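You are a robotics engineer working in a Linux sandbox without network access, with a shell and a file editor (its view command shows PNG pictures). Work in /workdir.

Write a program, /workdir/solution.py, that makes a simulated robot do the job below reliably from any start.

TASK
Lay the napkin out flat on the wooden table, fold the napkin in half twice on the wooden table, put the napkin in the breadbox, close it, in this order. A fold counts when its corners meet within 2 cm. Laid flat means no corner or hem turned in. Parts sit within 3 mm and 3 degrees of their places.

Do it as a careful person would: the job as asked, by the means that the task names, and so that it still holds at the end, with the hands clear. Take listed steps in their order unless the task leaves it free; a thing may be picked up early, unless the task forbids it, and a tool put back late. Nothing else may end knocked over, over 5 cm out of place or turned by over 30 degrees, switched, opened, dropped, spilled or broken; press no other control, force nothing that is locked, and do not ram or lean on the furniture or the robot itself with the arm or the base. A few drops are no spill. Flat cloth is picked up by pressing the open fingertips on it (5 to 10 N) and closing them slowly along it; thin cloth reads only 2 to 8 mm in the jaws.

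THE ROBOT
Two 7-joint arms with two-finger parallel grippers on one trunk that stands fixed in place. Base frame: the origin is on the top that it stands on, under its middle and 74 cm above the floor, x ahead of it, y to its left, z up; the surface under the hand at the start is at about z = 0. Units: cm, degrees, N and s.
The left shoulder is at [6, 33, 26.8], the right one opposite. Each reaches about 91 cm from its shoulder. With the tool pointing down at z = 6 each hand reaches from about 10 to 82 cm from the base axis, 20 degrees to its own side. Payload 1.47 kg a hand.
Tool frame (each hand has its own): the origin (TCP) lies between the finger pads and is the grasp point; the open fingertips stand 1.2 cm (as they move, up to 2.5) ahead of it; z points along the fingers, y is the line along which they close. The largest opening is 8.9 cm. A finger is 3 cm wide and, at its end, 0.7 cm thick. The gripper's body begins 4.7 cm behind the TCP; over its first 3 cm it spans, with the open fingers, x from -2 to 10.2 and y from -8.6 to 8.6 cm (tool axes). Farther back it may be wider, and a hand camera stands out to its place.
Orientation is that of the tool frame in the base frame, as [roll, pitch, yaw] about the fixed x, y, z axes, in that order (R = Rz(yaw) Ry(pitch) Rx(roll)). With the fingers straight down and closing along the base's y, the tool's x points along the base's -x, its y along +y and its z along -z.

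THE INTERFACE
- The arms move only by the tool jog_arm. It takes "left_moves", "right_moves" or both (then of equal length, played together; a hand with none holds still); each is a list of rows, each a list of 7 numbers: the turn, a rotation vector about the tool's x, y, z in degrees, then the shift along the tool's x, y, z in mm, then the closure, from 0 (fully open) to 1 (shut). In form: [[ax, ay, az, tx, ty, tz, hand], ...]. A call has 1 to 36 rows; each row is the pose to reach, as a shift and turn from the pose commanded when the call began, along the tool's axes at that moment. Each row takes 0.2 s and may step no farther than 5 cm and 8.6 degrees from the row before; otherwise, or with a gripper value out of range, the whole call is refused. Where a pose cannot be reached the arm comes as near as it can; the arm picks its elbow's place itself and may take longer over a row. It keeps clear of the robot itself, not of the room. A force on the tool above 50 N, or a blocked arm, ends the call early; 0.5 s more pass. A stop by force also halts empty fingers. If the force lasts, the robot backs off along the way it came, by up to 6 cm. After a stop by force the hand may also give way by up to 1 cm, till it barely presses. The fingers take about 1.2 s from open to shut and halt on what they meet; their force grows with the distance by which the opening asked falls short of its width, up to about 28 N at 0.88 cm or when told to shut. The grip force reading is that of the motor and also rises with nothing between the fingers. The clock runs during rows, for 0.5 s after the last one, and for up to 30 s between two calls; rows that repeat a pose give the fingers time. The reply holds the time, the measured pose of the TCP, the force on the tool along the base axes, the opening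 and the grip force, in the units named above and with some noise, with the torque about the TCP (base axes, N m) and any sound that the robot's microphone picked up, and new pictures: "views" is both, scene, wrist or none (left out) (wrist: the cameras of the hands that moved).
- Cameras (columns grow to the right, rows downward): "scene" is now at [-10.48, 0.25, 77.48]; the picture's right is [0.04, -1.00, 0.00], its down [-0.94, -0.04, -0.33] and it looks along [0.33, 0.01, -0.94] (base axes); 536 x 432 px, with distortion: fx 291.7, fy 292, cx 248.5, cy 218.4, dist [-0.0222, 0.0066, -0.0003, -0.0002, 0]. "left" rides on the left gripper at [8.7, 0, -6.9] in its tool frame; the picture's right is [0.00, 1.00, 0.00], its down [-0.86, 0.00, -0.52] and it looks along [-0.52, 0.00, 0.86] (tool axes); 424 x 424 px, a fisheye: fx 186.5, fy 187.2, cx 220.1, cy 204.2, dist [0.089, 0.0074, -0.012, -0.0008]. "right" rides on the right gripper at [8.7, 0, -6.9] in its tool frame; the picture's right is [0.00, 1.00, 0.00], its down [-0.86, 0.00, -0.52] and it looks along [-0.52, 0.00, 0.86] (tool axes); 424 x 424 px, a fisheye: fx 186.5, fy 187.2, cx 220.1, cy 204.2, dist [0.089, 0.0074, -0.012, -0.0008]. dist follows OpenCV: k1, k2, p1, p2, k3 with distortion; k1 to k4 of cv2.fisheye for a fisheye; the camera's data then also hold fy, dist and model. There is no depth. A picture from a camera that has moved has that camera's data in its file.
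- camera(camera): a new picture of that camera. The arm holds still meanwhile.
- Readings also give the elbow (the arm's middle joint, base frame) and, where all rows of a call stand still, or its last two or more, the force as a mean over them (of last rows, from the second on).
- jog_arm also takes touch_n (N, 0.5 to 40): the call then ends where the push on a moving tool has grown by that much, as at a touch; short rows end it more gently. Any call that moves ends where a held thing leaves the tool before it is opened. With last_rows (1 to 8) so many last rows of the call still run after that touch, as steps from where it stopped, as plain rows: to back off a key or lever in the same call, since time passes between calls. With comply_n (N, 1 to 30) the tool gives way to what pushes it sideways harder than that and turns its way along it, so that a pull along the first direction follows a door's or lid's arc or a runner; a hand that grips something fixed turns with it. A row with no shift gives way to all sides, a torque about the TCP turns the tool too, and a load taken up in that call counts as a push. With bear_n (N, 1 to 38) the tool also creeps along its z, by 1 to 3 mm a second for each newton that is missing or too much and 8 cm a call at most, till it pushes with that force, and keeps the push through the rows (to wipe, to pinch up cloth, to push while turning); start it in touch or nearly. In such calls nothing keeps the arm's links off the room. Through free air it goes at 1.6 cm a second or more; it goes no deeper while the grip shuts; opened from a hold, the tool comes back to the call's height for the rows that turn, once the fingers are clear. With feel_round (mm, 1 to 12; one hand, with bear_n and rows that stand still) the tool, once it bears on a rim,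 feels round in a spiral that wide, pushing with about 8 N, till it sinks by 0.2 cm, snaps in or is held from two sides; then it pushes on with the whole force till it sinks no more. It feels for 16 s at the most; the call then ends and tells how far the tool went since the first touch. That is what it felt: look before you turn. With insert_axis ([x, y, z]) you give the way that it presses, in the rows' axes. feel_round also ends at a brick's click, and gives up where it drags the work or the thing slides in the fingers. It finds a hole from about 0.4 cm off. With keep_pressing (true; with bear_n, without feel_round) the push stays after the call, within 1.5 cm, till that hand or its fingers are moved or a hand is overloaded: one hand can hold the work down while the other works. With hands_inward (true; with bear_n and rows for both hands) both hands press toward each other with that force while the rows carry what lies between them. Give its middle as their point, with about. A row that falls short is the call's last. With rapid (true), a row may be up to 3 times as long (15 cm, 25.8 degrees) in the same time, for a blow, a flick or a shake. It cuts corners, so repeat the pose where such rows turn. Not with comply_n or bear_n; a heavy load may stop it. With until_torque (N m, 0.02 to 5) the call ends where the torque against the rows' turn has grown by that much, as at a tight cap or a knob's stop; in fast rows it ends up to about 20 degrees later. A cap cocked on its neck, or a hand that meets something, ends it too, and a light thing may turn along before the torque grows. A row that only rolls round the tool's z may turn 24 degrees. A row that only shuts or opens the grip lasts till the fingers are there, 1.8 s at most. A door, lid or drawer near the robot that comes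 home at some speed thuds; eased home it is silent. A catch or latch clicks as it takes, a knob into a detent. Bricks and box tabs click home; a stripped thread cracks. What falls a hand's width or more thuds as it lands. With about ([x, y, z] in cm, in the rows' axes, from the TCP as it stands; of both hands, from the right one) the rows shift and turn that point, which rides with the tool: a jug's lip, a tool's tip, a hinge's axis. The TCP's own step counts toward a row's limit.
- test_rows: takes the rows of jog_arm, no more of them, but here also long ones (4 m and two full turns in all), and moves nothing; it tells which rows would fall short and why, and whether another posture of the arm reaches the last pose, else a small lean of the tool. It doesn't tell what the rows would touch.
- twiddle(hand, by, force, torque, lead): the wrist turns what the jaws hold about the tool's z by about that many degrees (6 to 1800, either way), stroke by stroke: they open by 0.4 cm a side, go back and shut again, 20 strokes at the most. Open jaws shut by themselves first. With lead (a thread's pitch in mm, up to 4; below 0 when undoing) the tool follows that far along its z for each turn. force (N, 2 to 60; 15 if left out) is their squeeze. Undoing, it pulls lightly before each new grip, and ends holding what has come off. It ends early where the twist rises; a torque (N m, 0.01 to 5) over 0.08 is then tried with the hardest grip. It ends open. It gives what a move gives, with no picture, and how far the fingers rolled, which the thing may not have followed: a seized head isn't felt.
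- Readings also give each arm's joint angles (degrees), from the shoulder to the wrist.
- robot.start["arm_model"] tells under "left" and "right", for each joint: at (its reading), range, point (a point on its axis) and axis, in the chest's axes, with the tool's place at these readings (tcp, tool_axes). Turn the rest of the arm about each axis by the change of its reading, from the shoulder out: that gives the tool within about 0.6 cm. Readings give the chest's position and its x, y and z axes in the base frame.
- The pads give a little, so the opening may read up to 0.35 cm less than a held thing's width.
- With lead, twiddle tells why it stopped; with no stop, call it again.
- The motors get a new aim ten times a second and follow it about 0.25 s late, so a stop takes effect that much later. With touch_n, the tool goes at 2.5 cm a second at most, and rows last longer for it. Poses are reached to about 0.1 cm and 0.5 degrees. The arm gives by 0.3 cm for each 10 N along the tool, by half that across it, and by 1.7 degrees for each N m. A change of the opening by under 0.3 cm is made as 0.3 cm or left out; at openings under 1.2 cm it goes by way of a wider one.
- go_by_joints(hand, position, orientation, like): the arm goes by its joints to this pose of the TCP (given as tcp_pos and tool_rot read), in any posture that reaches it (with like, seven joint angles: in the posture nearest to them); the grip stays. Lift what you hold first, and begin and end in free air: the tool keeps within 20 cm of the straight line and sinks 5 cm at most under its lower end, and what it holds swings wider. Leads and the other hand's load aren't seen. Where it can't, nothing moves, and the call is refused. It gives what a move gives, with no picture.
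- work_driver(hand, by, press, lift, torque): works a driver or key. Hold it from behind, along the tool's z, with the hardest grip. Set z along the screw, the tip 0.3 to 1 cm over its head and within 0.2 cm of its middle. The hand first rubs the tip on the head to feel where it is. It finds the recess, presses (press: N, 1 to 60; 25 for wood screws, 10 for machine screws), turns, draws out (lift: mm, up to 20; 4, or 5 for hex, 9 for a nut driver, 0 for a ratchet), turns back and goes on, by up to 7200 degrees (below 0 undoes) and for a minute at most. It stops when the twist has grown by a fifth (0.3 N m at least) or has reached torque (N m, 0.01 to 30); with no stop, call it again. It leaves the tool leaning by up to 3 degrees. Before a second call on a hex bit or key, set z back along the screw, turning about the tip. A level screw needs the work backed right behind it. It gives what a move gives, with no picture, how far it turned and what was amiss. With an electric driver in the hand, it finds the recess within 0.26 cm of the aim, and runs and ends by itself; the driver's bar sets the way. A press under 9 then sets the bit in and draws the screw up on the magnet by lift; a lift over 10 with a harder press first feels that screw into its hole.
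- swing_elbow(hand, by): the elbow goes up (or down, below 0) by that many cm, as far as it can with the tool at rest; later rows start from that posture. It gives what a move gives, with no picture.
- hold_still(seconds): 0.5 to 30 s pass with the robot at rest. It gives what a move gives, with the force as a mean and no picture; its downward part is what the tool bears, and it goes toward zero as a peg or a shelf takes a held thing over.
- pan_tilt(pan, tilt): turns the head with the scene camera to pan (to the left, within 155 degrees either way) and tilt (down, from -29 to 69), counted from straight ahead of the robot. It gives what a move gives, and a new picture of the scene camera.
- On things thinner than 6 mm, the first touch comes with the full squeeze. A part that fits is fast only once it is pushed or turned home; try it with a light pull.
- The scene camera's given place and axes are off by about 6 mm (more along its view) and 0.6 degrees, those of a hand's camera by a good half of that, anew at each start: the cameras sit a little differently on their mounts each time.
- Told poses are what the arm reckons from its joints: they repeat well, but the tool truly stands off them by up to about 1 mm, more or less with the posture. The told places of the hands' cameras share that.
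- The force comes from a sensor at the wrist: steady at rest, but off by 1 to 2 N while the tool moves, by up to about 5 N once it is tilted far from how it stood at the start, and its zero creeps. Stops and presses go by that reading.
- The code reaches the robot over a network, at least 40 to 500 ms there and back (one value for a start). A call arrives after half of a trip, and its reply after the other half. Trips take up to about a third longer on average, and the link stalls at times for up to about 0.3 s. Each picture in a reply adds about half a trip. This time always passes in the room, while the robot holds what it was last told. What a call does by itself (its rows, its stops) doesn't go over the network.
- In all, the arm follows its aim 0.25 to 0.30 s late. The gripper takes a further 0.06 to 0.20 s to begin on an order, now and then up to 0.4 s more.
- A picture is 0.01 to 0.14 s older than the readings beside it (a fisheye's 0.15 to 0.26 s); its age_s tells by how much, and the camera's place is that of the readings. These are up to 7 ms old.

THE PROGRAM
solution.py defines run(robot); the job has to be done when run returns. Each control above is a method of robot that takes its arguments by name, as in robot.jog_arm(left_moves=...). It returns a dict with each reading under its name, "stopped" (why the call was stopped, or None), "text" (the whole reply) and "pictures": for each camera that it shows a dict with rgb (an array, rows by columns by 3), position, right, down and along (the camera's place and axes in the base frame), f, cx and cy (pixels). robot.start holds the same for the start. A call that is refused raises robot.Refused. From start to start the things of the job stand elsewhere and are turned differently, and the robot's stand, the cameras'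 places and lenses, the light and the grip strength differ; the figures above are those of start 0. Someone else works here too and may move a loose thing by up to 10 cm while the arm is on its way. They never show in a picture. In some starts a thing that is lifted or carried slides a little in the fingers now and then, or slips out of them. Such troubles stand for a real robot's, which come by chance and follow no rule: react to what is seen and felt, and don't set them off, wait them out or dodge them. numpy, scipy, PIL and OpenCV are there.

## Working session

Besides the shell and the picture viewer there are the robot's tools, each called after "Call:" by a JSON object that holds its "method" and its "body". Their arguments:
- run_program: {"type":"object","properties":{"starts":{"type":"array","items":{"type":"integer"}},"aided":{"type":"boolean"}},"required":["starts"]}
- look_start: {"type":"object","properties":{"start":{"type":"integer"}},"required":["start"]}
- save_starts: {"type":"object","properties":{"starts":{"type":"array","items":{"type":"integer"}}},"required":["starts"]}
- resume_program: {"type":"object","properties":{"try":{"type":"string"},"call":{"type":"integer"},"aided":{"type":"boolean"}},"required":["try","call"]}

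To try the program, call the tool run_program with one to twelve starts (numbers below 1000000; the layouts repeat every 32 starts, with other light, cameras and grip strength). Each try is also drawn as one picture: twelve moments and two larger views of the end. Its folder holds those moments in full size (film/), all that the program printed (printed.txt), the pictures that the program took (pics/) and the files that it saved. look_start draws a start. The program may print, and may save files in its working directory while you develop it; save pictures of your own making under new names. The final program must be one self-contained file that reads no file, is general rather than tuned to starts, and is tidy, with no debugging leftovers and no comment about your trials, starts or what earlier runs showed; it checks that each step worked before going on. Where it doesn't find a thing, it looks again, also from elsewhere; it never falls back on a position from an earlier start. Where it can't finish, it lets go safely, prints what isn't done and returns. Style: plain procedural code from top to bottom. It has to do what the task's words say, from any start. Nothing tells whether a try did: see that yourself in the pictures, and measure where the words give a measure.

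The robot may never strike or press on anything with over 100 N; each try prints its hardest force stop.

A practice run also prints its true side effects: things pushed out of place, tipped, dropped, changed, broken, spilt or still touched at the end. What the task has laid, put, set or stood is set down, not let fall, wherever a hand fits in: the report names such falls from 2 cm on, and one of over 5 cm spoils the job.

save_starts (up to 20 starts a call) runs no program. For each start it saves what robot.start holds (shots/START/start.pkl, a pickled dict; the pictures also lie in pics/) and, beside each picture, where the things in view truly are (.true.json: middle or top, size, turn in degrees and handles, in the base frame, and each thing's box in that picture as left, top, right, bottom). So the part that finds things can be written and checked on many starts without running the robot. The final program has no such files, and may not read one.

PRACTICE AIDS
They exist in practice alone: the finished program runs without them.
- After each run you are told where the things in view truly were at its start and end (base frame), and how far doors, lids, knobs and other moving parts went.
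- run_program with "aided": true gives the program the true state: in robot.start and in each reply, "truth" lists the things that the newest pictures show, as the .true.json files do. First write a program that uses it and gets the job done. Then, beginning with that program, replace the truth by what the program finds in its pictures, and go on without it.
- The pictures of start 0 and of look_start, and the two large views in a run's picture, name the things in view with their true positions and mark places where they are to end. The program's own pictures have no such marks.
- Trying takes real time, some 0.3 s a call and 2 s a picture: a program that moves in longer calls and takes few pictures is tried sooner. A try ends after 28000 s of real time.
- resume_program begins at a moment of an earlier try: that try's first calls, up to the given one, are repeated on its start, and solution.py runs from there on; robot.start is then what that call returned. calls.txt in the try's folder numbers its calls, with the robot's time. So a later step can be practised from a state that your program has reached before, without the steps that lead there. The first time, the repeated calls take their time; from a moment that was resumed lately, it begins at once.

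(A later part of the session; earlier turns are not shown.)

Call:
{"method": "run_program", "body": {"starts": [0,2,5,8,9,17], "aided": true}}

```text
start 0: the program ran to its end; ended at 420 s after 187 calls; force stops 0; side effects: none; picture: runs/034_start0/film.png
truly, at the start (base frame, cm): napkin middle [7.6, 58.5, 1.8], its own corners [[5.6, 62.8, 0.1], [13.8, 66.0, 1.2], [14.9, 55.0, 0.4], [-1.5, 51.3, 0.1]], 27% lying open; wooden table top [15.3, 16.0, 0.0], turned -90.0 degrees; breadbox inside top [38.3, -14.0, 0.6], turned 90.0 degrees; breadbox lid middle [39.3, 58.0, 2.1], turned 90.0 degrees; breadbox middle [38.3, -14.0, 2.5], turned 90.0 degrees
truly, at the end (base frame, cm): napkin middle [38.2, 32.6, 0.2], its own corners [[20.9, 49.2, 0.5], [51.9, 46.8, 0.1], [54.4, 15.7, 0.4], [21.5, 16.0, 0.1]], 94% lying open; wooden table top [15.3, 16.0, 0.0], turned -90.0 degrees; breadbox inside top [38.3, -14.0, 0.6], turned 90.0 degrees; breadbox lid middle [39.2, 66.8, 2.1], turned 90.0 degrees; breadbox middle [38.3, -14.0, 2.5], turned 90.0 degrees

start 2: the program ran to its end; ended at 278 s after 136 calls; force stops 0; side effects: none; picture: runs/034_start2/film.png
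truly, at the start (base frame, cm): napkin middle [9.6, 59.9, 1.8], its own corners [[7.3, 63.0, 0.1], [13.0, 69.6, 0.6], [18.0, 53.9, 0.1], [1.7, 50.0, 0.1]], 24% lying open; wooden table top [15.3, 16.0, 0.0], turned -90.0 degrees; breadbox inside top [38.3, -14.0, 0.6], turned 90.0 degrees; breadbox lid middle [39.3, 58.0, 2.1], turned 90.0 degrees; breadbox middle [38.3, -14.0, 2.5], turned 90.0 degrees
truly, at the end (base frame, cm): napkin middle [47.2, 30.8, 1.0], its own corners [[37.7, 43.8, 0.1], [46.0, 41.8, 1.4], [53.3, 18.7, 0.1], [45.1, 19.6, 0.5]], 34% lying open; wooden table top [15.3, 16.0, 0.0], turned -90.0 degrees; breadbox inside top [38.3, -14.0, 0.6], turned 90.0 degrees; breadbox lid middle [38.6, 66.8, 2.1], turned 90.0 degrees; breadbox middle [38.3, -14.0, 2.5], turned 90.0 degrees

start 5: the program ran to its end; ended at 401 s after 192 calls; force stops 0; side effects: none; picture: runs/034_start5/film.png
truly, at the start (base frame, cm): napkin middle [9.7, 52.8, 1.9], its own corners [[7.3, 55.7, 0.1], [13.7, 60.5, 0.5], [23.7, 47.2, 0.1], [2.5, 43.6, 0.1]], 29% lying open; wooden table top [15.3, 11.0, 0.0], turned -90.0 degrees; breadbox inside top [38.3, -19.0, 0.6], turned 90.0 degrees; breadbox lid middle [41.5, 59.4, 2.1], turned 0.0 degrees; breadbox middle [38.3, -19.0, 2.5], turned 90.0 degrees
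truly, at the end (base frame, cm): napkin middle [38.4, 28.4, 0.5], its own corners [[50.5, 45.4, 0.1], [48.1, 19.9, 0.1], [30.3, 14.1, 0.9], [23.6, 38.9, 0.1]], 70% lying open; wooden table top [15.3, 11.0, 0.0], turned -90.0 degrees; breadbox inside top [38.3, -19.0, 0.6], turned 90.0 degrees; breadbox lid middle [41.4, 66.5, 2.1], turned 0.0 degrees; breadbox middle [38.3, -19.0, 2.5], turned 90.0 degrees

start 8: the program ran to its end; ended at 445 s after 187 calls; force stops 0; side effects: none; picture: runs/034_start8/film.png
truly, at the start (base frame, cm): napkin middle [15.6, 60.9, 1.7], its own corners [[13.1, 63.4, 0.1], [19.9, 69.5, 0.8], [25.3, 55.9, 0.1], [6.4, 52.1, 0.1]], 29% lying open; wooden table top [20.3, 21.0, 0.0], turned -90.0 degrees; breadbox inside top [43.3, -9.0, 0.6], turned 90.0 degrees; breadbox lid middle [44.3, 63.0, 2.1], turned 90.0 degrees; breadbox middle [43.3, -9.0, 2.5], turned 90.0 degrees
truly, at the end (base frame, cm): napkin middle [39.0, 23.0, 1.6], its own corners [[45.3, 28.1, 1.3], [39.0, 32.9, 1.7], [42.2, 19.6, 0.1], [36.9, 21.3, 0.1]], 17% lying open; wooden table top [20.3, 21.0, 0.0], turned -90.0 degrees; breadbox inside top [43.3, -9.0, 0.6], turned 90.0 degrees; breadbox lid middle [44.3, 63.0, 2.1], turned 90.0 degrees; breadbox middle [43.3, -9.0, 2.5], turned 90.0 degrees

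start 9: the program ran to its end; ended at 486 s after 195 calls; force stops 0; side effects: none; picture: runs/034_start9/film.png
truly, at the start (base frame, cm): napkin middle [13.8, 55.3, 1.7], its own corners [[9.7, 58.4, 0.1], [17.1, 64.4, 0.9], [26.8, 53.3, 0.1], [7.8, 44.9, 0.1]], 30% lying open; wooden table top [20.3, 11.0, 0.0], turned -90.0 degrees; breadbox inside top [43.3, -19.0, 0.6], turned 90.0 degrees; breadbox lid middle [44.3, 53.0, 2.1], turned 90.0 degrees; breadbox middle [43.3, -19.0, 2.5], turned 90.0 degrees
truly, at the end (base frame, cm): napkin middle [37.8, 11.9, 1.6], its own corners [[29.8, 9.7, 0.1], [29.6, 12.6, 0.1], [39.1, 4.1, 0.3], [39.7, 20.9, 0.1]], 18% lying open; wooden table top [20.3, 11.0, 0.0], turned -90.0 degrees; breadbox inside top [43.3, -19.0, 0.6], turned 90.0 degrees; breadbox lid middle [44.4, 58.9, 2.1], turned 90.0 degrees; breadbox middle [43.3, -19.0, 2.5], turned 90.0 degrees

start 17: the program ran to its end; ended at 580 s after 233 calls; force stops 0; side effects: none; picture: runs/034_start17/film.png
truly, at the start (base frame, cm): napkin middle [15.2, 62.5, 1.7], its own corners [[12.2, 64.9, 0.6], [14.7, 71.1, 1.9], [27.1, 61.2, 0.1], [9.8, 50.0, 0.1]], 33% lying open; wooden table top [20.3, 21.0, 0.0], turned -90.0 degrees; breadbox inside top [43.3, -9.0, 0.6], turned 90.0 degrees; breadbox lid middle [44.3, 63.0, 2.1], turned 90.0 degrees; breadbox middle [43.3, -9.0, 2.5], turned 90.0 degrees
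truly, at the end (base frame, cm): napkin middle [39.7, 19.7, 1.8], its own corners [[43.3, 16.2, 0.1], [33.9, 17.3, 0.1], [38.0, 30.4, 0.1], [43.6, 21.7, 0.1]], 20% lying open; wooden table top [20.3, 21.0, 0.0], turned -90.0 degrees; breadbox inside top [43.3, -9.0, 0.6], turned 90.0 degrees; breadbox lid middle [44.3, 63.0, 2.1], turned 90.0 degrees; breadbox middle [43.3, -9.0, 2.5], turned 90.0 degrees
```

```bash
cd /workdir/runs; for s in 0 2; do echo "=== $s"; grep -v "^     left\|^     right\|square\|mount\|true" 034_start$s/log.txt | cut -c1-220; done
```

```text
=== 0
variant 45 40 15
  table [ 38.2 -13.6   0. ] [39.4 58.   0. ] 54.36139978322066
[u04] call=12 t=23.7 real=-0
     napkin [[5.6, 62.8, 0.1], [13.8, 66.0, 1.2], [14.9, 55.0, 0.4], [-1.5, 51.3, 0.1]] 0.27 5.7 apart [ 8.9 11.1 12.1 13.5 16.8 21.2]
   rect {45: [9.5, 70.8], 135: [-7.4, 60.9], -135: [4.7, 43.3], -45: [21.4, 53.7]} yaw 32 sides [19.6 21.3 19.7 20.9] short [2.3 6.9 1.6 1.7] area 328 dent 6.1
-> drape [ 6.8 69.5] 90
[pinch] call=17 t=37.3 real=78
[u05] call=24 t=55.5 real=293
     napkin [[17.8, 7.7, 0.7], [27.8, 6.9, 2.8], [43.4, 13.4, 0.2], [25.5, 14.0, 0.1]] 0.25 5.4 apart [ 7.9 10.  10.2 17.1 17.9 26.2]
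   rect {45: [38.0, 22.6], 135: [8.8, 9.1], -135: [14.4, -3.1], -45: [40.4, 10.0]} yaw 24 sides [32.1 13.4 29.2 12.8] short [ 7.4  1.3  3.6 -0.9] area 310 dent 5.8
   measure lid 0.56 [39.4 58.   0. ] [39.34 58.15 -0.07  1.28 -0.32 -0.31]
[knob] call=29 t=66.1 real=312
-> open from [42.8 13.2] 26 False
[pinch] call=37 t=82.6 real=365
     napkin [[18.0, 7.8, 0.6], [28.4, 7.2, 2.8], [40.3, 12.5, 1.2], [25.5, 14.0, 0.1]] 0.25 5.4 apart [ 7.9  9.7 10.6 13.1 14.9 22.8]
     tail p left corner 2 [ 2.3 11.4] width 0.25
     napkin [[18.6, 7.8, 0.1], [36.4, 19.0, 0.1], [47.6, 41.5, 1.2], [37.2, 23.1, 0.1]] 0.36 2.5 apart [ 4.2 21.  21.2 24.1 25.2 44.5]
     tail t left corner 2 [ 2.7 18.8] width 0.2
     napkin [[18.6, 7.8, 0.1], [36.4, 19.0, 0.1], [47.6, 41.5, 1.2], [37.2, 23.1, 0.1]] 0.36 2.5 apart [ 4.2 21.  21.2 24.1 25.2 44.5]
   side? [40.1 18.4] far 21.7 runs 20 0 bend 46 score 0.47 True
     napkin [[19.1, 7.6, 0.1], [36.8, 17.0, 0.1], [45.0, 40.8, 1.0], [33.8, 23.7, 0.1]] 0.37 2.5 apart [ 7.3 20.  20.5 21.8 25.2 42.1]
     tail t left corner 2 [ 3.  20.4] width 0.2
     napkin [[19.1, 7.6, 0.1], [36.8, 17.0, 0.1], [44.9, 40.8, 1.0], [33.8, 23.7, 0.1]] 0.37 2.6 apart [ 7.3 20.  20.4 21.8 25.2 42.1]
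   side? [40.5 16.3] far 23.7 runs 18 0 bend 45 score 0.72 True
     napkin [[25.9, 11.5, 0.1], [30.6, 20.8, 2.9], [50.0, 39.8, 1.1], [42.9, 20.8, 0.1]] 0.29 4.4 apart [10.8 12.6 19.4 20.3 27.2 37.2]
     tail t left corner 2 [ 2.8 18.9] width 0.2
     napkin [[25.9, 11.5, 0.1], [30.6, 20.8, 2.9], [50.0, 39.8, 1.1], [42.9, 20.8, 0.1]] 0.29 4.4 apart [10.8 12.6 19.4 20.3 27.2 37.2]
   side? [25.6 24.1] far 26.3 runs 12 0 bend 69 score 0.84 True
   side? [42.9 18.1] far 21.4 runs 10 8 bend 81 score 0.62 True
   side? [42.9 18.1] far 21.4 runs 8 10 bend 81 score -0.71 True
     napkin [[24.1, 8.2, 0.1], [34.7, 21.0, 0.1], [46.8, 36.4, 2.7], [33.3, 12.0, 1.0]] 0.31 3.5 apart [ 9.2 10.  16.6 19.8 27.9 36.3]
     tail t left corner 2 [ 2.8 21.9] width 0.25
     napkin [[24.1, 8.2, 0.1], [34.7, 21.0, 0.1], [46.8, 36.4, 2.7], [33.3, 12.0, 1.0]] 0.31 3.5 apart [ 9.2 10.  16.6 19.8 27.9 36.3]
   side? [22.9 18.1] far 32.1 runs 9 6 bend 86 score -0.23 True
   side? [22.9 18.1] far 32.1 runs 6 9 bend 86 score 1.15 True
[pinch] call=66 t=163.5 real=1030
     napkin [[24.1, 9.7, 0.1], [34.8, 21.1, 0.1], [46.8, 36.4, 2.7], [33.2, 12.3, 0.9]] 0.3 3.7 apart [ 9.   9.5 15.6 19.6 27.7 35.1]
     tail p right corner 1 [8.3 8.5] width 0.31
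   SHORT right 0.7213887877084972 [ 57.2  20.6  36.  140.3 -21.4 -22.4] [ 57.5  20.3  35.4 140.2 -21.1 -22.1] ["left joints allow a turn about the tool's z of: [210.0, -150.0]", "right joints allow a turn about the tool'
[hang] call=68 t=168.7 real=1096
     napkin [[64.9, 20.0, 17.7], [58.1, 38.5, 7.6], [54.8, 44.1, 34.5], [60.0, 19.6, 24.5]] 0.15 34.5 apart [ 8.4 22.1 25.4 27.  27.7 31.1]
     tail h left corner 2 [ 3.  26.8] width 0.2
     tail h right corner 3 [ 9.  16.9] width 0.25
[down] call=71 t=174.6 real=1165
     napkin [[40.3, 21.4, 0.1], [48.7, 41.7, 0.1], [20.0, 44.8, 1.8], [31.1, 19.4, 0.2]] 0.55 2.7 apart [ 9.4 22.  27.8 28.4 28.9 31. ]
     tail d left corner 2 [ 3.1 26. ] width 0.2
     tail d right corner 3 [ 8.3 17.4] width 0.25
[pressed] call=74 t=177.4 real=1190
[unpinched] call=75 t=180.3 real=1215
     napkin [[39.9, 20.9, 0.1], [48.6, 41.6, 0.1], [19.3, 49.0, 0.1], [31.4, 19.5, 0.2]] 0.56 2.6 apart [ 8.6 22.5 28.  30.2 31.9 34.8]
     tail r left corner 2 [ 5.6 28.3] width 4.84
     tail r right corner 3 [11.  19.2] width 4.96
[u06] call=83 t=191.7 real=1246
     napkin [[39.9, 20.9, 0.1], [48.6, 41.6, 0.1], [19.3, 49.0, 0.1], [31.4, 19.5, 0.2]] 0.56 2.6 apart [ 8.6 22.5 28.  30.2 31.9 34.8]
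   rect {45: [48.9, 40.7], 135: [23.8, 46.0], -135: [13.9, 20.4], -45: [42.4, 14.3]} yaw -14 sides [25.6 27.4 29.1 27.2] short [ 0.4 -2.6  5.   1.7] area 655 dent 5.0
-> open from [48.6 41.1] 41 True
[pinch] call=87 t=201.7 real=1278
     napkin [[40.1, 20.9, 0.1], [46.3, 39.5, 0.1], [19.3, 49.0, 0.1], [31.4, 19.5, 0.1]] 0.55 2.6 apart [ 8.8 19.6 24.9 28.6 31.9 35. ]
     tail p left corner 1 [ 1.8 17.9] width 0.2
     napkin [[40.9, 24.2, 0.1], [47.5, 40.2, 0.1], [26.6, 19.8, 0.5], [33.1, 14.8, 3.1]] 0.39 3.3 apart [ 8.6 12.6 15.  17.3 29.2 29.4]
     tail t left corner 1 [ 1.9 16.3] width 0.2
     napkin [[40.9, 24.2, 0.1], [47.6, 40.2, 0.1], [26.6, 19.9, 0.5], [33.2, 14.8, 3.1]] 0.39 3.3 apart [ 8.7 12.5 14.9 17.3 29.2 29.4]
   side? [30.4 13.9] far 30.4 runs 7 0 bend 74 score 0.44 True
     napkin [[38.0, 29.5, 0.1], [46.2, 39.6, 0.1], [33.2, 14.4, 1.1], [31.5, 13.0, 2.7]] 0.34 4.3 apart [ 2.7 13.  15.9 17.9 28.4 30.5]
     tail t left corner 1 [ 1.9 13.4] width 0.2
     napkin [[38.0, 29.5, 0.1], [46.2, 39.6, 0.1], [33.2, 14.4, 1.1], [31.5, 13.0, 2.7]] 0.34 4.3 apart [ 2.7 13.  15.9 17.9 28.4 30.5]
   side? [30.4 12.5] far 31.5 runs 6 2 bend 80 score 0.54 True
   side? [36.7 14.9] far 26.4 runs 6 0 bend 50 score -1.23 True
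     napkin [[35.1, 14.3, 2.5], [48.5, 38.9, 0.1], [36.5, 31.9, 0.1], [28.5, 10.0, 0.1]] 0.34 3.4 apart [ 8.2 13.9 17.8 23.3 28.1 35.1]
     tail t left corner 1 [ 1.8 13.2] width 0.2
     napkin [[35.1, 14.3, 2.5], [48.5, 38.9, 0.1], [36.5, 31.9, 0.1], [28.5, 10.0, 0.1]] 0.34 3.4 apart [ 8.2 13.9 17.8 23.3 28.1 35.1]
   side? [23.4 22.9] far 28.9 runs 14 0 bend 71 score -0.13 True
     napkin [[31.4, 29.6, 0.3], [45.6, 38.2, 1.9], [37.0, 12.0, 0.3], [19.6, 9.7, 1.3]] 0.38 4.6 apart [16.7 17.6 18.5 23.2 27.6 38.6]
     tail t left corner 1 [ 1.7 18.4] width 0.2
     napkin [[31.4, 29.6, 0.3], [45.6, 38.2, 1.9], [37.0, 12.0, 0.3], [19.6, 9.7, 1.3]] 0.38 4.6 apart [16.7 17.6 18.5 23.2 27.6 38.6]
   side? [35.9 12.6] far 28.7 runs 6 4 bend 117 score 1.12 True
   side? [35.9 12.6] far 28.7 runs 4 6 bend 117 score -0.1 True
[pinch] call=116 t=282.8 real=1846
     napkin [[31.3, 29.6, 0.3], [45.7, 38.2, 1.9], [35.8, 15.0, 0.0], [19.9, 9.8, 1.3]] 0.37 4.3 apart [15.3 16.8 16.8 22.9 25.3 38.4]
     tail p right corner 2 [ 2.5 13.6] width 0.2
[hang] call=118 t=289.0 real=1889
     napkin [[26.0, 46.0, 4.7], [20.9, 46.3, 32.1], [23.2, 21.0, 31.7], [17.1, 15.5, 6.8]] 0.13 35.6 apart [25.4 26.2 27.9 31.8 36.9 40. ]
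     tail h left corner 1 [ 1.8 24.4] width 0.2
     tail h right corner 2 [ 2.9 25.6] width 0.2
[down] call=121 t=294.6 real=1927
     napkin [[28.5, 45.1, 0.1], [50.7, 46.7, 0.1], [53.0, 20.4, 0.1], [26.3, 14.5, 0.1]] 0.61 3.4 apart [22.3 26.4 27.3 30.7 34.8 40.4]
     tail d left corner 1 [ 1.7 21.3] width 0.2
     tail d right corner 2 [ 2.8 24.7] width 0.2
[pressed] call=124 t=297.3 real=1945
[unpinched] call=125 t=300.1 real=1961
     napkin [[28.3, 45.1, 0.1], [51.4, 48.2, 0.1], [56.3, 18.6, 0.1], [26.3, 14.5, 0.1]] 0.66 3.2 apart [23.3 30.  30.3 30.7 38.6 42. ]
     tail r left corner 1 [ 4.8 23.7] width 4.87
     tail r right corner 2 [ 6.6 26.3] width 4.93
[u07] call=133 t=311.2 real=1989
     napkin [[28.3, 45.1, 0.1], [51.4, 48.2, 0.1], [56.3, 18.6, 0.1], [26.3, 14.5, 0.1]] 0.66 3.2 apart [23.3 30.  30.3 30.7 38.6 42. ]
   rect {45: [50.7, 45.2], 135: [23.7, 44.7], -135: [25.2, 15.1], -45: [54.7, 19.8]} yaw 7 sides [27.  29.7 29.9 25.8] short [-2.3  2.4  0.5 -0.1] area 779 dent 2.1
   hem? [26.8 44.8] [26.2 15.1] 29.7 1.0 0.89
   hem? [53.6 18.2] [50.2 48.3] 30.3 0.77 0.66
-> spread ({'right': (array([25.92130876, 14.61299476]), 237.7577731486515), 'left': (array([26.62902036, 45.28755384]), 113.63947282463437)}, -1)
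[pinch] call=138 t=324.3 real=2027
     napkin [[29.9, 43.0, 0.0], [51.5, 48.1, 0.1], [56.3, 18.6, 0.1], [28.3, 17.6, 0.0]] 0.63 3.1 apart [22.2 25.5 28.  29.9 35.9 38.3]
     tail p left corner 0 [ 2.2 23.5] width 0.31
     tail p right corner 3 [ 1.1 24.4] width 0.25
[hang] call=141 t=330.1 real=2069
     napkin [[57.2, 44.2, 30.9], [60.3, 48.5, 4.9], [68.5, 19.2, 5.8], [58.6, 22.6, 32.2]] 0.18 34.6 apart [21.7 26.5 28.4 30.4 37.2 37.7]
     tail h left corner 0 [ 2.2 21.1] width 0.28
     tail h right corner 3 [ 1.2 21.7] width 0.2
[down] call=144 t=335.9 real=2111
     napkin [[23.2, 45.9, 0.1], [52.2, 51.8, 0.1], [54.4, 18.2, 0.4], [22.9, 20.9, 0.1]] 0.85 2.7 apart [25.  29.6 31.6 33.7 41.7 42.6]
     tail d left corner 0 [ 2.  23.2] width 0.28
     tail d right corner 3 [ 1.2 24.3] width 0.2
[pressed] call=147 t=338.5 real=2127
[unpinched] call=148 t=341.4 real=2140
     napkin [[20.4, 48.7, 0.1], [51.9, 51.8, 0.1], [54.1, 18.2, 0.4], [19.7, 17.7, 0.1]] 0.92 2.0 apart [31.  31.7 33.7 34.4 45.5 46.9]
     tail r left corner 0 [ 5.8 28.3] width 4.87
     tail r right corner 3 [ 5.6 29.1] width 4.93
[u08] call=155 t=351.1 real=2163
     napkin [[20.4, 48.7, 0.1], [51.9, 51.8, 0.1], [54.1, 18.2, 0.4], [19.7, 17.7, 0.1]] 0.92 2.0 apart [31.  31.7 33.7 34.4 45.5 46.9]
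   rect {45: [51.2, 51.8], 135: [19.2, 49.0], -135: [19.7, 17.3], -45: [53.9, 18.0]} yaw 3 sides [32.1 31.7 34.2 33.9] short [0.1 0.8 0.7 0.6] area 1074 dent 1.8
   hem? [51.2 51.6] [20.1 48.7] 31.2 0.99 1.17
   hem? [20.1 48.7] [19.6 18.3] 30.3 0.94 1.08
   hem? [19.6 18.3] [53.5 18.8] 33.9 1.0 1.22
   hem? [53.5 18.8] [51.2 51.6] 32.9 1.0 1.26
-> spread ({'right': (array([53.71908628, 17.91603235]), 317.0063884282505), 'left': (array([51.28697196, 51.79023275]), 47.35639290874744)}, 1)
[pinch] call=160 t=366.6 real=2199
     napkin [[20.6, 48.8, 0.1], [49.9, 49.5, 0.1], [51.8, 19.5, 0.1], [20.9, 17.0, 0.1]] 0.89 1.9 apart [29.3 30.1 31.  31.8 42.8 43.6]
     tail p left corner 1 [ 1.8 27.9] width 0.2
     tail p right corner 2 [ 2.1 28.2] width 0.17
   SHORT right 0.6484173089373965 [20.5 19.4 36.  45.1  0.   0. ] [20.4 19.6 35.4 44.9  0.5  0.8] ["left joints allow a turn about the tool's z of: [210.0, -200.0]", "right joints allow a turn about the tool's z of: [140
[hang] call=163 t=372.3 real=2241
     napkin [[16.5, 49.9, 4.9], [21.2, 47.2, 31.1], [21.5, 16.8, 32.2], [14.4, 17.6, 4.7]] 0.16 34.2 apart [26.8 28.4 30.4 32.4 40.2 43.2]
     tail h left corner 1 [ 2.4 28.8] width 0.2
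     tail h right corner 2 [ 3.1 27.7] width 0.17
[down] call=166 t=377.7 real=2286
     napkin [[20.9, 49.2, 0.5], [50.3, 46.4, 0.1], [51.2, 17.0, 0.1], [21.2, 16.4, 0.1]] 0.85 2.5 apart [29.4 29.5 30.  32.8 41.8 44.2]
     tail d left corner 1 [ 0.9 29.1] width 0.2
     tail d right corner 2 [ 2.9 27. ] width 0.17
[pressed] call=169 t=380.2 real=2303
[unpinched] call=170 t=383.1 real=2323
     napkin [[20.9, 49.2, 0.5], [53.0, 48.0, 0.1], [55.0, 15.1, 0.1], [21.1, 16.4, 0.1]] 0.95 1.1 apart [32.1 32.8 33.  33.9 44.9 48.2]
     tail r left corner 1 [ 5.  30.9] width 4.84
     tail r right corner 2 [ 6.6 30.6] width 4.84
[u09] call=177 t=392.9 real=2348
     napkin [[20.9, 49.2, 0.5], [53.0, 48.0, 0.1], [55.0, 15.1, 0.1], [21.1, 16.4, 0.1]] 0.95 1.1 apart [32.1 32.8 33.  33.9 44.9 48.2]
   rect {45: [53.8, 49.7], 135: [21.1, 49.5], -135: [20.8, 16.2], -45: [54.2, 15.2]} yaw 0 sides [32.7 33.3 33.4 34.5] short [ 1.1 -0.3  0.7 -0. ] area 1114 dent 0.7
[pinch] call=182 t=408.1 real=2380
   TROUBLE: a pinch came up empty
   SHORT right 0.7698051701567096 [51.1 18.5 14.  44.3 -0.3 -0.1] [50.9 18.5 13.3 44.3 -0.2 -0.1] ["left joints allow a turn about the tool's z of: [110.0, -240.0]", "right joints allow a turn about the tool's z of: [180
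[last] call=187 t=419.2 real=2407
     napkin [[20.9, 49.2, 0.5], [51.9, 46.8, 0.1], [54.4, 15.7, 0.4], [21.5, 16.0, 0.1]] 0.94 1.2 apart [31.1 31.2 32.9 33.2 43.3 47.4]
=== 2
variant 45 40 15
  table [ 38.6 -13.6   1. ] [39.6 58.   0. ] 54.515164982050806
[u04] call=12 t=21.4 real=-0
     napkin [[7.3, 63.0, 0.1], [13.0, 69.6, 0.6], [18.0, 53.9, 0.1], [1.7, 50.0, 0.1]] 0.24 5.5 apart [ 8.7 14.  14.2 16.5 16.8 22.6]
   rect {45: [12.3, 71.8], 135: [-5.1, 63.4], -135: [5.1, 46.1], -45: [21.9, 53.6]} yaw 27 sides [19.3 20.1 18.4 20.6] short [2.  5.5 2.  1.3] area 287 dent 6.8
-> drape [ 0.5 63.7] 179
[pinch] call=16 t=30.2 real=65
[u05] call=22 t=46.5 real=238
     napkin [[26.7, 4.1, 0.6], [39.7, 18.4, 0.4], [44.8, 24.2, 1.5], [28.5, 18.2, 0.1]] 0.32 4.0 apart [ 7.8 11.2 14.2 17.4 19.3 27.1]
   rect {45: [39.4, 29.9], 135: [12.2, 6.1], -135: [22.1, -4.0], -45: [46.4, 18.7]} yaw 40 sides [36.1 14.1 33.2 13.2] short [4.8 1.5 2.1 2.6] area 385 dent 5.8
   measure lid 0.57 [39.6 58.2  0. ] [39.3  57.96  0.14  1.25  0.06  0.07]
   TROUBLE: the hand met something over the lid
[u06] call=31 t=59.4 real=265
     napkin [[26.7, 4.1, 0.6], [39.7, 18.4, 0.4], [44.8, 24.2, 1.5], [28.5, 18.2, 0.1]] 0.32 4.0 apart [ 7.8 11.2 14.2 17.4 19.3 27.1]
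   MOVED lid [39.3 58.   0.1] [38.7 63.4  1. ] 0.39
[u06] call=33 t=61.1 real=271
     napkin [[26.7, 4.1, 0.6], [39.7, 18.4, 0.4], [44.8, 24.2, 1.5], [28.5, 18.2, 0.1]] 0.32 4.0 apart [ 7.8 11.2 14.2 17.4 19.3 27.1]
   rect {45: [39.4, 30.0], 135: [12.5, 6.4], -135: [22.3, -3.9], -45: [46.4, 18.7]} yaw 40 sides [35.7 14.2 33.1 13.2] short [4.6 1.2 2.1 2.6] area 382 dent 5.8
   measure lid 0.59 [38.7 63.2 -1. ] [38.75 63.19  0.02  1.29  0.05  0.28]
[knob] call=38 t=70.8 real=288
-> open from [44.2 25.1] 53 False
[pinch] call=46 t=84.8 real=348
     napkin [[26.9, 4.2, 0.6], [40.1, 18.4, 0.3], [43.1, 21.5, 0.1], [28.7, 18.3, 0.1]] 0.32 4.0 apart [ 4.3 11.4 14.2 14.8 19.4 23.7]
     tail p left corner 2 [1.5 3.3] width 0.17
     napkin [[15.8, 8.0, 0.6], [27.9, 18.8, 0.1], [49.1, 38.2, 0.9], [35.1, 21.5, 0.1]] 0.33 2.5 apart [ 7.7 16.2 21.8 23.6 28.7 45. ]
     tail t left corner 2 [ 1.9 21.5] width 0.17
     napkin [[15.8, 8.0, 0.6], [27.9, 18.8, 0.1], [49.0, 38.1, 1.0], [35.1, 21.5, 0.1]] 0.33 2.5 apart [ 7.7 16.2 21.7 23.6 28.6 44.8]
     napkin [[18.8, 7.8, 1.0], [27.8, 18.6, 0.1], [46.7, 38.9, 1.9], [34.6, 24.8, 0.1]] 0.32 2.9 apart [ 9.2 14.1 18.7 23.2 27.8 41.8]
     tail t left corner 2 [ 0.9 19.5] width 0.17
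     napkin [[18.8, 7.8, 1.0], [27.8, 18.6, 0.1], [46.7, 38.9, 1.8], [34.6, 24.8, 0.1]] 0.32 2.8 apart [ 9.2 14.1 18.7 23.2 27.8 41.8]
   side? [28.3 23.3] far 25.0 runs 5 3 bend 37 score 0.47 True
   side? [34. 10.] far 32.2 runs 14 0 bend 46 score -0.57 True
     napkin [[19.4, 13.4, 0.7], [30.9, 20.0, 0.1], [47.6, 39.0, 0.4], [32.0, 19.5, 0.1]] 0.27 3.4 apart [ 1.2 13.3 14.  25.  25.3 38.1]
     tail t left corner 2 [ 1.3 25. ] width 0.17
     napkin [[19.4, 13.4, 0.7], [30.9, 20.0, 0.1], [47.6, 39.1, 0.4], [32.0, 19.5, 0.1]] 0.27 3.4 apart [ 1.2 13.3 14.  25.1 25.4 38.2]
     napkin [[32.0, 5.1, 0.1], [31.2, 16.0, 1.2], [47.5, 38.0, 1.6], [29.8, 28.4, 0.1]] 0.27 4.0 apart [11.  12.5 20.2 23.4 27.4 36.4]
     tail t left corner 2 [ 1.  20.6] width 0.17
     napkin [[32.0, 5.1, 0.1], [31.2, 16.0, 1.2], [47.5, 37.9, 1.6], [29.8, 28.4, 0.1]] 0.27 4.0 apart [11.  12.5 20.1 23.4 27.3 36.3]
[u07] call=76 t=159.5 real=940
     napkin [[32.0, 5.1, 0.1], [31.2, 15.9, 1.2], [48.9, 38.3, 1.9], [29.8, 28.4, 0.1]] 0.27 4.0 apart [10.9 12.6 21.6 23.4 28.6 37.3]
   rect {45: [47.7, 38.3], 135: [39.4, 46.3], -135: [20.1, 9.9], -45: [29.1, 7.0]} yaw -28 sides [11.5 41.2  9.5 36.3] short [-1.5  6.8  4.7 -1.9] area 295 dent 5.1
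-> drape [48.3 42.1] 55
[pinch] call=80 t=168.3 real=981
[u08] call=86 t=182.3 real=1102
     napkin [[59.2, 14.3, -1.4], [41.9, 10.8, 0.8], [20.8, 1.8, 3.2], [42.3, 15.9, 0.1]] 0.33 3.2 apart [ 5.2 17.  17.8 23.1 25.9 40.6]
   rect {45: [51.2, 27.5], 135: [12.8, 15.8], -135: [20.7, 3.3], -45: [54.5, 12.6]} yaw 17 sides [40.2 14.9 35.1 15.3] short [ 7.2  9.1 -2.4 -0.8] area 353 dent 7.2
-> open from [38.5 24.1] 98 False
[pinch] call=90 t=190.3 real=1140
     napkin [[59.1, 14.3, -1.6], [41.9, 10.7, 0.5], [20.2, 4.9, 4.3], [42.5, 15.8, 0.1]] 0.31 4.3 apart [ 5.2 16.8 17.7 22.8 25.2 40.5]
     tail p left corner 3 [4.7 9. ] width 0.66
   STOPPED: stopped in row 4 (left hand): the held thing left the tool; the commanded pose is now the measured one ('left', array([39., 19., 13.,  7., -0.,  0.]), [3.99, 32.6, 56.49], [13.4, -13.7, 8.9, 148.0, 3.3, 45.3,
[lost] call=92 t=191.7 real=1153
   TROUBLE: the napkin was lost or a hand was stopped
[u09] call=95 t=195.1 real=1161
     napkin [[59.1, 14.3, -1.6], [41.8, 10.8, 0.4], [20.1, 4.9, 4.3], [42.8, 14.8, 0.1]] 0.32 4.3 apart [ 4.1 16.4 17.8 22.8 25.1 40.5]
   rect {45: [52.2, 22.5], 135: [12.9, 16.2], -135: [18.7, 3.5], -45: [54.4, 12.1]} yaw 13 sides [39.8 13.9 36.7 10.7] short [ 3.4  8.5 -1.5 -0.5] area 345 dent 6.3
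-> drape [15.5  3.3] -145
[pinch] call=99 t=204.0 real=1211
[u10] call=105 t=221.7 real=1360
     napkin [[55.1, 22.4, 0.4], [47.2, 10.3, 0.1], [18.7, 1.2, 3.0], [41.4, 12.7, 0.1]] 0.35 3.0 apart [ 6.3 14.5 16.8 25.6 30.1 42.2]
   rect {45: [50.3, 20.1], 135: [14.0, 16.5], -135: [18.8, 0.9], -45: [56.5, 6.4]} yaw 9 sides [36.5 16.4 38.1 15. ] short [-4.3  9.5 -1.5  5.4] area 404 dent 7.6
-> open from [49.6  5.2] -43 True
[pinch] call=109 t=232.1 real=1388
     napkin [[55.2, 22.4, 0.4], [47.4, 10.2, 0.0], [18.8, 0.6, 2.5], [41.4, 12.7, 0.1]] 0.34 2.5 apart [ 6.5 14.5 16.9 25.7 30.3 42.5]
     tail p left corner 1 [2.3 6.7] width 0.21
     napkin [[37.1, 30.5, 0.4], [43.8, 33.4, 0.3], [40.0, 12.8, 0.1], [34.3, 17.4, 0.1]] 0.35 3.8 apart [ 7.3  7.3 13.4 17.9 18.6 20.9]
     tail t left corner 1 [ 6.9 13.5] width 0.21
     napkin [[37.1, 30.5, 0.4], [43.8, 33.4, 0.3], [40.0, 12.8, 0.1], [34.3, 17.4, 0.1]] 0.35 3.8 apart [ 7.3  7.3 13.4 17.9 18.6 20.9]
   side? [29.  17.3] far 28.6 runs 8 6 bend 97 score 0.35 True
   side? [29.  17.3] far 28.6 runs 6 8 bend 97 score 1.18 True
   side? [35.2 12. ] far 29.7 runs 7 0 bend 40 score -0.28 True
   side? [38.3 11.8] far 28.8 runs 18 10 bend 52 score 1.58 True
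   side? [38.3 11.8] far 28.8 runs 10 18 bend 52 score 0.32 True
[pinch] call=119 t=253.6 real=1521
     napkin [[37.1, 30.5, 0.4], [43.7, 33.4, 0.3], [39.4, 15.1, 0.0], [35.0, 18.7, 0.1]] 0.32 3.6 apart [ 5.7  7.2 12.  15.6 17.1 18.8]
     tail p right corner 2 [1.4 4.4] width 0.38
[hang] call=121 t=258.7 real=1570
     napkin [[19.6, 43.8, 17.6], [20.5, 43.7, 24.1], [21.7, 20.1, 32.1], [16.1, 19.7, 30.6]] 0.21 36.2 apart [ 5.8  6.6 24.9 25.3 27.6 27.9]
     tail h left corner 1 [ 9.4 15.9] width 0.21
     tail h right corner 2 [1.5 5.3] width 0.35
[down] call=124 t=263.4 real=1621
     napkin [[37.7, 43.8, 0.1], [45.9, 41.8, 1.4], [51.6, 19.9, 0.2], [45.2, 19.1, 0.1]] 0.32 4.1 apart [ 6.5  8.5 22.7 22.7 25.8 27.6]
     tail d left corner 1 [ 5.2 12.6] width 0.21
     tail d right corner 2 [1.5 5.5] width 0.35
[pressed] call=127 t=265.3 real=1640
[unpinched] call=128 t=267.9 real=1668
     napkin [[37.7, 43.8, 0.1], [46.0, 41.8, 1.4], [53.3, 18.7, 0.1], [45.1, 19.6, 0.5]] 0.34 3.7 apart [ 8.3  8.6 22.2 24.3 25.3 29.6]
     tail r left corner 1 [ 8.1 15. ] width 4.93
     tail r right corner 2 [5.  8.1] width 4.87
   TROUBLE: the napkin would not lie flat
[last] call=136 t=277.6 real=1696
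     napkin [[37.7, 43.8, 0.1], [46.0, 41.8, 1.4], [53.3, 18.7, 0.1], [45.1, 19.6, 0.5]] 0.34 3.7 apart [ 8.3  8.6 22.2 24.3 25.3 29.6]
```

```bash
cd /workdir; cat dev/stg.py dev/raw.py; ls runs/034_start0 runs/034_start2
```

```text
exec(open('/workdir/dev/tools.py').read())
import sys,re
# stg.py out pattern half scale cols runs...
out,pat,half,scale,cols=sys.argv[1],sys.argv[2],float(sys.argv[3]),float(sys.argv[4]),int(sys.argv[5])
ims=[]
for r in sys.argv[6:]:
    fs={}
    for f in sorted(glob.glob(f'{r}/k*.pkl')):
        tag=f.split('_')[-1][:-4]
        if re.fullmatch(pat,tag): fs[tag if tag[0]=='u' else f]=f
    for f in fs.values():
        d=pickle.load(open(f,'rb'))
        v=top_view(d['pic'],0.4); m=cloth_mask(v)
        t=(d['truth'] or {}).get('napkin')
        pts=[(k[:2],str(i),(0,0,255)) for i,k in enumerate(t['own_corners'])] if t else []
        o=outline(m)
        if len(o)<60: ims.append(np.zeros((9,9,3),np.uint8)); continue
        c=(o.max(0)+o.min(0))/2
        im=draw(v,m*0,pts,centre=c,half=half,scale=scale,label=r.split('start')[-1]+' '+f.split('/')[-1][1:-4])
        sv=survey(v,m); a=to_px(c+half).astype(int).clip(0)
        for p,hm in list(zip(o,sv['hem']))[::2]:
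            cv2.circle(im,tuple(((to_px(p)-a+0.5)*scale-0.5).round().astype(int).tolist()),0,(0,255,0) if hm else (0,0,0),-1)
        ims.append(im)
    if len(sys.argv)>7 and pat.startswith('u'):
        while len(ims)%cols: ims.append(np.zeros((9,9,3),np.uint8))
save(out,grid(ims,cols))
exec(open('/workdir/dev/tools.py').read())
import sys
# raw.py out cols crop(x0,y0,x1,y1) scale files...
out,cols,crop,scale=sys.argv[1],int(sys.argv[2]),[int(a) for a in sys.argv[3].split(',')],float(sys.argv[4])
ims=[]
for f in sys.argv[5:]:
    d=pickle.load(open(f,'rb')); im=d['pic']['rgb'][crop[1]:crop[3],crop[0]:crop[2]]
    im=cv2.resize(im,None,fx=scale,fy=scale,interpolation=cv2.INTER_CUBIC)
    t=(d['truth'] or {}).get('napkin')
    if t:
        u,v,ok=project(d['pic'],t['own_corners'])
        for a,b in zip(u,v): cv2.circle(im,(int((a-crop[0])*scale),int((b-crop[1])*scale)),4,(0,0,255),1)
    cv2.putText(im,f.split('/')[-2].split('_')[-1]+' '+f.split('/')[-1][:-4],(3,14),0,0.5,(0,255,255),1); ims.append(im)
save(out,grid(ims,cols))
runs/034_start0:
calls.txt
film
film.png
k004_mount.pkl
k005_mount.pkl
k007_zone.pkl
k009_zone.pkl
k012_u04.pkl
k024_u05.pkl
k026_lid.pkl
k038_pl.pkl
k041_tl.pkl
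k043_kite.pkl
k047_tl.pkl
k049_kite.pkl
k053_tl.pkl
k055_kite.pkl
k060_tl.pkl
k062_kite.pkl
k067_pr.pkl
k069_hl.pkl
k070_hr.pkl
k072_dl.pkl
k073_dr.pkl
k077_rl.pkl
k078_rr.pkl
k083_u06.pkl
k088_pl.pkl
k091_tl.pkl
k093_kite.pkl
k097_tl.pkl
k099_kite.pkl
k103_tl.pkl
k105_kite.pkl
k110_tl.pkl
k112_kite.pkl
k117_pr.pkl
k119_hl.pkl
k120_hr.pkl
k122_dl.pkl
k123_dr.pkl
k127_rl.pkl
k128_rr.pkl
k133_u07.pkl
k139_pl.pkl
k140_pr.pkl
k142_hl.pkl
k143_hr.pkl
k145_dl.pkl
k146_dr.pkl
k150_rl.pkl
k151_rr.pkl
k155_u08.pkl
k161_pl.pkl
k162_pr.pkl
k164_hl.pkl
k165_hr.pkl
k167_dl.pkl
k168_dr.pkl
k172_rl.pkl
k173_rr.pkl
k177_u09.pkl
k187_last.pkl
log.txt
pics
printed.txt
solution.py

runs/034_start2:
calls.txt
film
film.png
k004_mount.pkl
k005_mount.pkl
k007_zone.pkl
k009_zone.pkl
k012_u04.pkl
k022_u05.pkl
k024_lid.pkl
k031_u06.pkl
k033_u06.pkl
k035_lid.pkl
k047_pl.pkl
k050_tl.pkl
k052_kite.pkl
k056_tl.pkl
k058_kite.pkl
k062_tl.pkl
k064_kite.pkl
k069_tl.pkl
k071_kite.pkl
k076_u07.pkl
k086_u08.pkl
k091_pl.pkl
k095_u09.pkl
k105_u10.pkl
k110_pl.pkl
k113_tl.pkl
k115_kite.pkl
k120_pr.pkl
k122_hl.pkl
k123_hr.pkl
k125_dl.pkl
k126_dr.pkl
k130_rl.pkl
k131_rr.pkl
k136_last.pkl
log.txt
pics
printed.txt
solution.py
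```

```bash
cd /workdir/runs; for s in 5 8 9 17; do echo "=== $s"; grep -v "^     left\|^     right\|square\|mount\|true\|rect\|^\[p\|^\[hang\|^\[down\|^\[unp\|side?\|tail [hdr]" 034_start$s/log.txt | awk '/napkin/{ if ($0==prev) next; prev=$0 } {print}' | sed 's/ apart.*//' | cut -c1-150 | grep -v "napkin" ; done
```

```text
=== 5
variant 45 25 30
  table [ 38.4 -18.8   0. ] [41.8 59.4 -1. ] 54.63649857701103
[u04] call=12 t=20.4 real=-0
-> drape [ 0.5 58. ] -176
   SHORT left 0.6364374293520937 [58.6 31.2 46.  10.  -5.   0.2] [58.8 30.9 45.5  9.9 -4.7  0.2] ["left joints allow a turn about the tool's z of: [19
[u05] call=22 t=44.6 real=326
[u05] call=24 t=46.2 real=330
   measure lid 0.55 [41.8 59.6  0. ] [41.61 59.36 -0.4   1.28  0.36  0.38]
[knob] call=29 t=56.9 real=349
-> open from [16.3 14.8] 106 True
     tail p left corner 3 [ 1.1 10.6] width 0.2
     tail t left corner 3 [ 1.6 23.2] width 0.2
   TROUBLE: a pinch came up empty
[u06] call=52 t=101.3 real=575
-> open from [44.2 42.4] 91 True
     tail p left corner 3 [ 3.4 20.6] width 0.2
     tail t left corner 3 [ 3.3 22.3] width 0.2
     tail t left corner 3 [ 1.9 21.3] width 0.2
     tail t left corner 3 [ 3.5 12.9] width 0.2
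     tail t left corner 3 [ 3.6 14.9] width 0.24
[u07] call=86 t=186.2 real=1192
-> open from [22.1 11.4] -119 True
     tail p left corner 1 [ 1.1 12.6] width 0.2
     tail t left corner 1 [ 1.1 20.7] width 0.2
     tail t left corner 1 [ 1.  21.4] width 0.2
     tail t left corner 1 [ 1.1 18.5] width 0.2
     tail p right corner 0 [5.2 6.9] width 0.28
[u08] call=129 t=271.7 real=1725
   hem? [25.2 44.5] [31.5 15.2] 30.0 0.85 0.84
   hem? [52.6 14.2] [51.1 46.1] 32.0 0.86 0.95
-> spread ({'right': (array([52.35351351, 13.20323364]), 307.70747134639697), 'left': (array([51.37585983, 46.5002099 ]), 50.60242101553793)}, 1)
   TROUBLE: a pinch came up empty
[u09] call=139 t=292.4 real=1802
   hem? [25.  44.3] [31.7 15. ] 30.0 0.83 0.72
   hem? [51.4 15.8] [50.3 46.1] 30.3 0.92 0.63
-> open from [24.7 44.6] 134 True
     tail p left corner 0 [ 1.  20.9] width 0.16
     tail t left corner 0 [ 1.5 20.3] width 0.16
     tail t left corner 0 [ 1.7 20. ] width 0.16
     tail t left corner 0 [ 1.9 27.5] width 0.16
     tail p right corner 3 [3.1 4.2] width 0.2
[u10] call=181 t=379.4 real=2371
   hem? [51.4 45.8] [21.6 41.5] 30.1 0.88 0.99
   hem? [21.6 41.5] [26.1 13. ] 28.9 0.86 0.92
   hem? [48.6 17.1] [51.4 45.8] 28.8 0.86 0.68
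-> spread ({'right': (array([25.87622404, 12.60366039]), 240.8313450185346), 'left': (array([21.10530678, 41.87934114]), 143.15756190721072)}, -1)
   TROUBLE: a pinch came up empty
[last] call=192 t=400.8 real=2433
=== 8
variant 62 25 15
  table [43.4 -8.8 -1. ] [44.2 63.4  0. ] 59.59689137656507
[u04] call=12 t=22.9 real=-0
-> drape [28.8 55.5] -28
[u05] call=22 t=48.3 real=211
-> open from [56.5 33. ] 44 True
     tail p left corner 0 [0.8 9.5] width 0.16
     tail t left corner 0 [ 1.8 27. ] width 0.16
     tail t left corner 0 [ 1.8 22. ] width 0.16
     tail t left corner 0 [ 1.1 20.9] width 0.16
     tail t left corner 0 [ 0.9 25. ] width 0.16
[u06] call=56 t=135.4 real=849
-> drape [53.2 44.9] 63
[u07] call=66 t=158.9 real=1014
-> open from [60.6 29.7] 19 True
     tail p left corner 2 [1.5 9.4] width 0.28
     tail t left corner 2 [ 1.7 27.3] width 0.16
     tail t left corner 2 [ 1.8 21.7] width 0.16
     tail t left corner 2 [ 1.6 19.3] width 0.16
     tail p right corner 3 [ 0.9 13.4] width 0.32
   STOPPED: stopped in row 19 (left hand): the arm was blocked (upper arm on something outside); the commanded pose is now the measured one ('left', a
[lost] call=94 t=232.1 real=1527
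[u08] call=104 t=249.5 real=1610
-> open from [41.1 34.6] 63 True
     tail p left corner 3 [6.  9.8] width 0.2
     tail t left corner 2 [13.1 13.3] width 0.16
     tail p right corner 0 [10.5 11. ] width 0.28
   STOPPED: stopped in row 20 (left hand): the arm was blocked (upper arm on something outside); the commanded pose is now the measured one ('left', a
[lost] call=120 t=286.5 real=1949
[u09] call=131 t=306.1 real=2070
-> drape [33.  31.7] 140
[u10] call=141 t=329.9 real=2226
-> open from [35.4 23.4] 34 True
     tail p left corner 0 [3.7 4.7] width 0.36
     tail t left corner 0 [2.4 4.5] width 0.28
     tail t left corner 0 [3.3 4.4] width 0.28
     tail t left corner 0 [2.4 4.2] width 0.24
     tail t left corner 1 [5.2 5.6] width 0.28
     tail p right corner 3 [ 0.8 18.5] width 0.44
   STOPPED: stopped in row 26 (left hand): the arm was blocked (forearm on something outside); the commanded pose is now the measured one ('left', arr
[lost] call=176 t=424.8 real=2901
[last] call=187 t=444.5 real=3008
=== 9
variant 45 40 15
  table [ 43.2 -18.6   0. ] [44.4 53.  -1. ] 59.42561459987252
[u04] call=12 t=25.0 real=-0
-> drape [28.9 53.5] 7
[u05] call=24 t=57.1 real=227
   measure lid 0.56 [44.4 53.   0. ] [44.33 53.02 -0.51  1.21 -0.3   0.15]
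[knob] call=29 t=67.7 real=246
-> open from [38.5 19.5] 91 True
     tail p left corner 1 [1.4 5.2] width 0.23
     tail t left corner 1 [ 1.7 19.3] width 0.23
     tail t left corner 1 [ 1.7 15.9] width 0.2
     tail t left corner 1 [ 0.8 14.6] width 0.2
     tail t left corner 1 [ 1.4 16.9] width 0.2
     tail p right corner 2 [ 2.2 12.3] width 0.17
   STOPPED: stopped in row 25 (left hand): the arm was blocked (upper arm on something outside); the commanded pose is now the measured one ('left', a
[lost] call=67 t=173.7 real=1038
[u06] call=77 t=195.3 real=1165
-> drape [30.5 24.2] 158
[u07] call=87 t=221.1 real=1347
-> open from [58.8 11.7] 10 False
     tail p left corner 1 [ 1.5 17.8] width 0.23
     tail t left corner 1 [ 1.6 22.2] width 0.23
     tail p right corner 0 [0.3 2.3] width 0.23
   SHORT right 0.7725281328029046 [ 28.   13.1   3.4 -39.6   0.    0. ] [ 28.2  13.8   3.6 -39.5  -0.3  -0.9] ["left joints allow a turn about the too
   STOPPED: stopped in row 11 (left hand): the arm was blocked (forearm on something outside); the commanded pose is now the measured one ('right', ar
[u08] call=119 t=288.6 real=1733
   hem? [26.1 12.4] [57.9 11.8] 31.8 0.95 1.1
   hem? [27.5 10.3] [57.9 11.8] 30.4 1.0 0.98
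   hem? [57.9 11.8] [53.5 39.7] 28.2 0.92 0.92
-> spread ({'right': (array([25.72118787, 12.11294509]), 213.95422373192397), 'left': (array([58.57739869, 11.92514602]), -37.72902532605431)}, 1)
     tail p left corner 3 [ 1.1 25.5] width 0.23
     tail p right corner 0 [ 2.5 24. ] width 0.2
   STOPPED: stopped in row 23 (left hand): the arm was blocked (upper arm on something outside); the commanded pose is now the measured one ('left', a
[lost] call=127 t=311.0 real=1843
[u09] call=137 t=330.2 real=1940
-> drape [28.5 17.2] 122
[u10] call=148 t=359.2 real=2087
-> open from [50.3 11.9] 2 False
     tail p left corner 3 [4.7 7.7] width 0.23
     tail t left corner 3 [3.8 9.3] width 0.23
     tail t left corner 3 [ 4.5 21.4] width 0.23
     tail t left corner 3 [ 4.2 18.1] width 0.23
     tail t left corner 3 [ 4.6 19.9] width 0.23
     tail p right corner 0 [1.4 3.7] width 0.23
   STOPPED: stopped in row 26 (left hand): the arm was blocked (upper arm on something outside); the commanded pose is now the measured one ('left', a
[lost] call=184 t=464.2 real=2639
[last] call=195 t=485.0 real=2715
=== 17
variant 45 40 30
  table [43.2 -9.4  0. ] [44.4 63.   0. ] 59.45811875534934
[u04] call=12 t=23.5 real=-0
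-> open from [31.2 62.5] 13 True
     tail p left corner 2 [ 0.2 14.9] width 0.35
   SHORT left 0.760011642726058 [ 24.1   5.4  47.  -38.    0.    0. ] [ 23.9   5.   46.4 -38.2   0.1   0. ] ["left joints allow a turn about the tool'
     tail t left corner 2 [ 0.3 16.5] width 0.2
     tail t left corner 2 [ 0.3 16.1] width 0.2
   SHORT right 12.891768691688508 [37.7 16.4 22.  20.   0.   0. ] [37.6  3.5 21.1 -5.6  0.1  0.2] ['right hand out of reach, approached as far as the 
   swing refused right [37.7 16.4 22.  20.  -0.  -0. ] it found no way there; nothing moved
   SHORT right 12.878885821374457 [37.7 16.4 22.  20.   0.   0. ] [37.6  3.5 21.1 -5.8  0.   0.2] ['right hand out of reach, approached as far as the 
   TROUBLE: the right hand can't get to [38. 16. 22.]
[u05] call=35 t=82.2 real=443
-> open from [30.1 11.7] -156 True
     tail p left corner 0 [0.6 4.1] width 0.15
     tail t left corner 0 [ 1.  18.1] width 0.15
     tail t left corner 0 [ 0.8 16.9] width 0.15
     tail t left corner 0 [ 0.9 23.4] width 0.15
     tail t left corner 0 [ 0.8 22.9] width 0.15
     tail p right corner 3 [2.  9.4] width 0.6
   STOPPED: stopped in row 19 (left hand): the arm was blocked (forearm on something outside); the commanded pose is now the measured one ('left', arr
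[lost] call=70 t=177.9 real=1189
[u06] call=80 t=198.9 real=1303
-> drape [44.  10.2] -54
[u07] call=90 t=228.8 real=1459
-> open from [44.4 20.1] 56 False
     tail p left corner 2 [2.2 4.3] width 0.68
     tail t left corner 2 [ 2.2 26.3] width 0.2
     tail t left corner 2 [ 1.9 23. ] width 0.2
   TROUBLE: a pinch came up empty
   SHORT right 0.7117583859709693 [34.3 23.1 14.  90.1 -0.4 -0.4] [34.4 23.  13.3 90.1 -0.2 -0.1] ["left joints allow a turn about the tool's z of: [1
[u08] call=116 t=291.9 real=1860
-> open from [36.2  5.9] -116 True
     tail p left corner 0 [ 2.1 10.3] width 0.72
     tail t left corner 0 [ 4.5 17. ] width 0.25
     tail t left corner 0 [ 4.2 21.2] width 0.25
     tail t left corner 0 [ 4.  14.1] width 0.25
     tail p right corner 3 [ 4.3 11.6] width 0.6
   STOPPED: stopped in row 19 (left hand): the arm was blocked (upper arm on something outside); the commanded pose is now the measured one ('left', a
[lost] call=144 t=365.4 real=2369
[u09] call=155 t=387.6 real=2450
-> open from [44.3 23.8] -1 True
     tail p left corner 1 [3.1 4.5] width 0.35
     tail t left corner 0 [6.4 9.9] width 0.35
     tail t left corner 1 [6.3 8.3] width 0.35
     tail t left corner 0 [ 2.3 10.6] width 0.33
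     tail p right corner 2 [10.6 13. ] width 0.15
   STOPPED: stopped in row 19 (left hand): the arm was blocked (upper arm on something outside); the commanded pose is now the measured one ('left', a
[lost] call=183 t=463.1 real=2857
[u10] call=193 t=481.2 real=2950
-> open from [38.7 11.6] -160 True
     tail p left corner 3 [2.8 3.3] width 0.28
     tail t left corner 3 [ 9.4 15.9] width 0.2
     tail t left corner 3 [ 7.5 15.3] width 0.2
     tail t left corner 2 [ 6.2 11.8] width 0.2
     tail p right corner 0 [ 3.6 10.3] width 1.0
   STOPPED: stopped in row 20 (left hand): the arm was blocked (forearm on something outside); the commanded pose is now the measured one ('left', arr
[lost] call=221 t=560.2 real=3405
[last] call=232 t=579.5 real=3499
```

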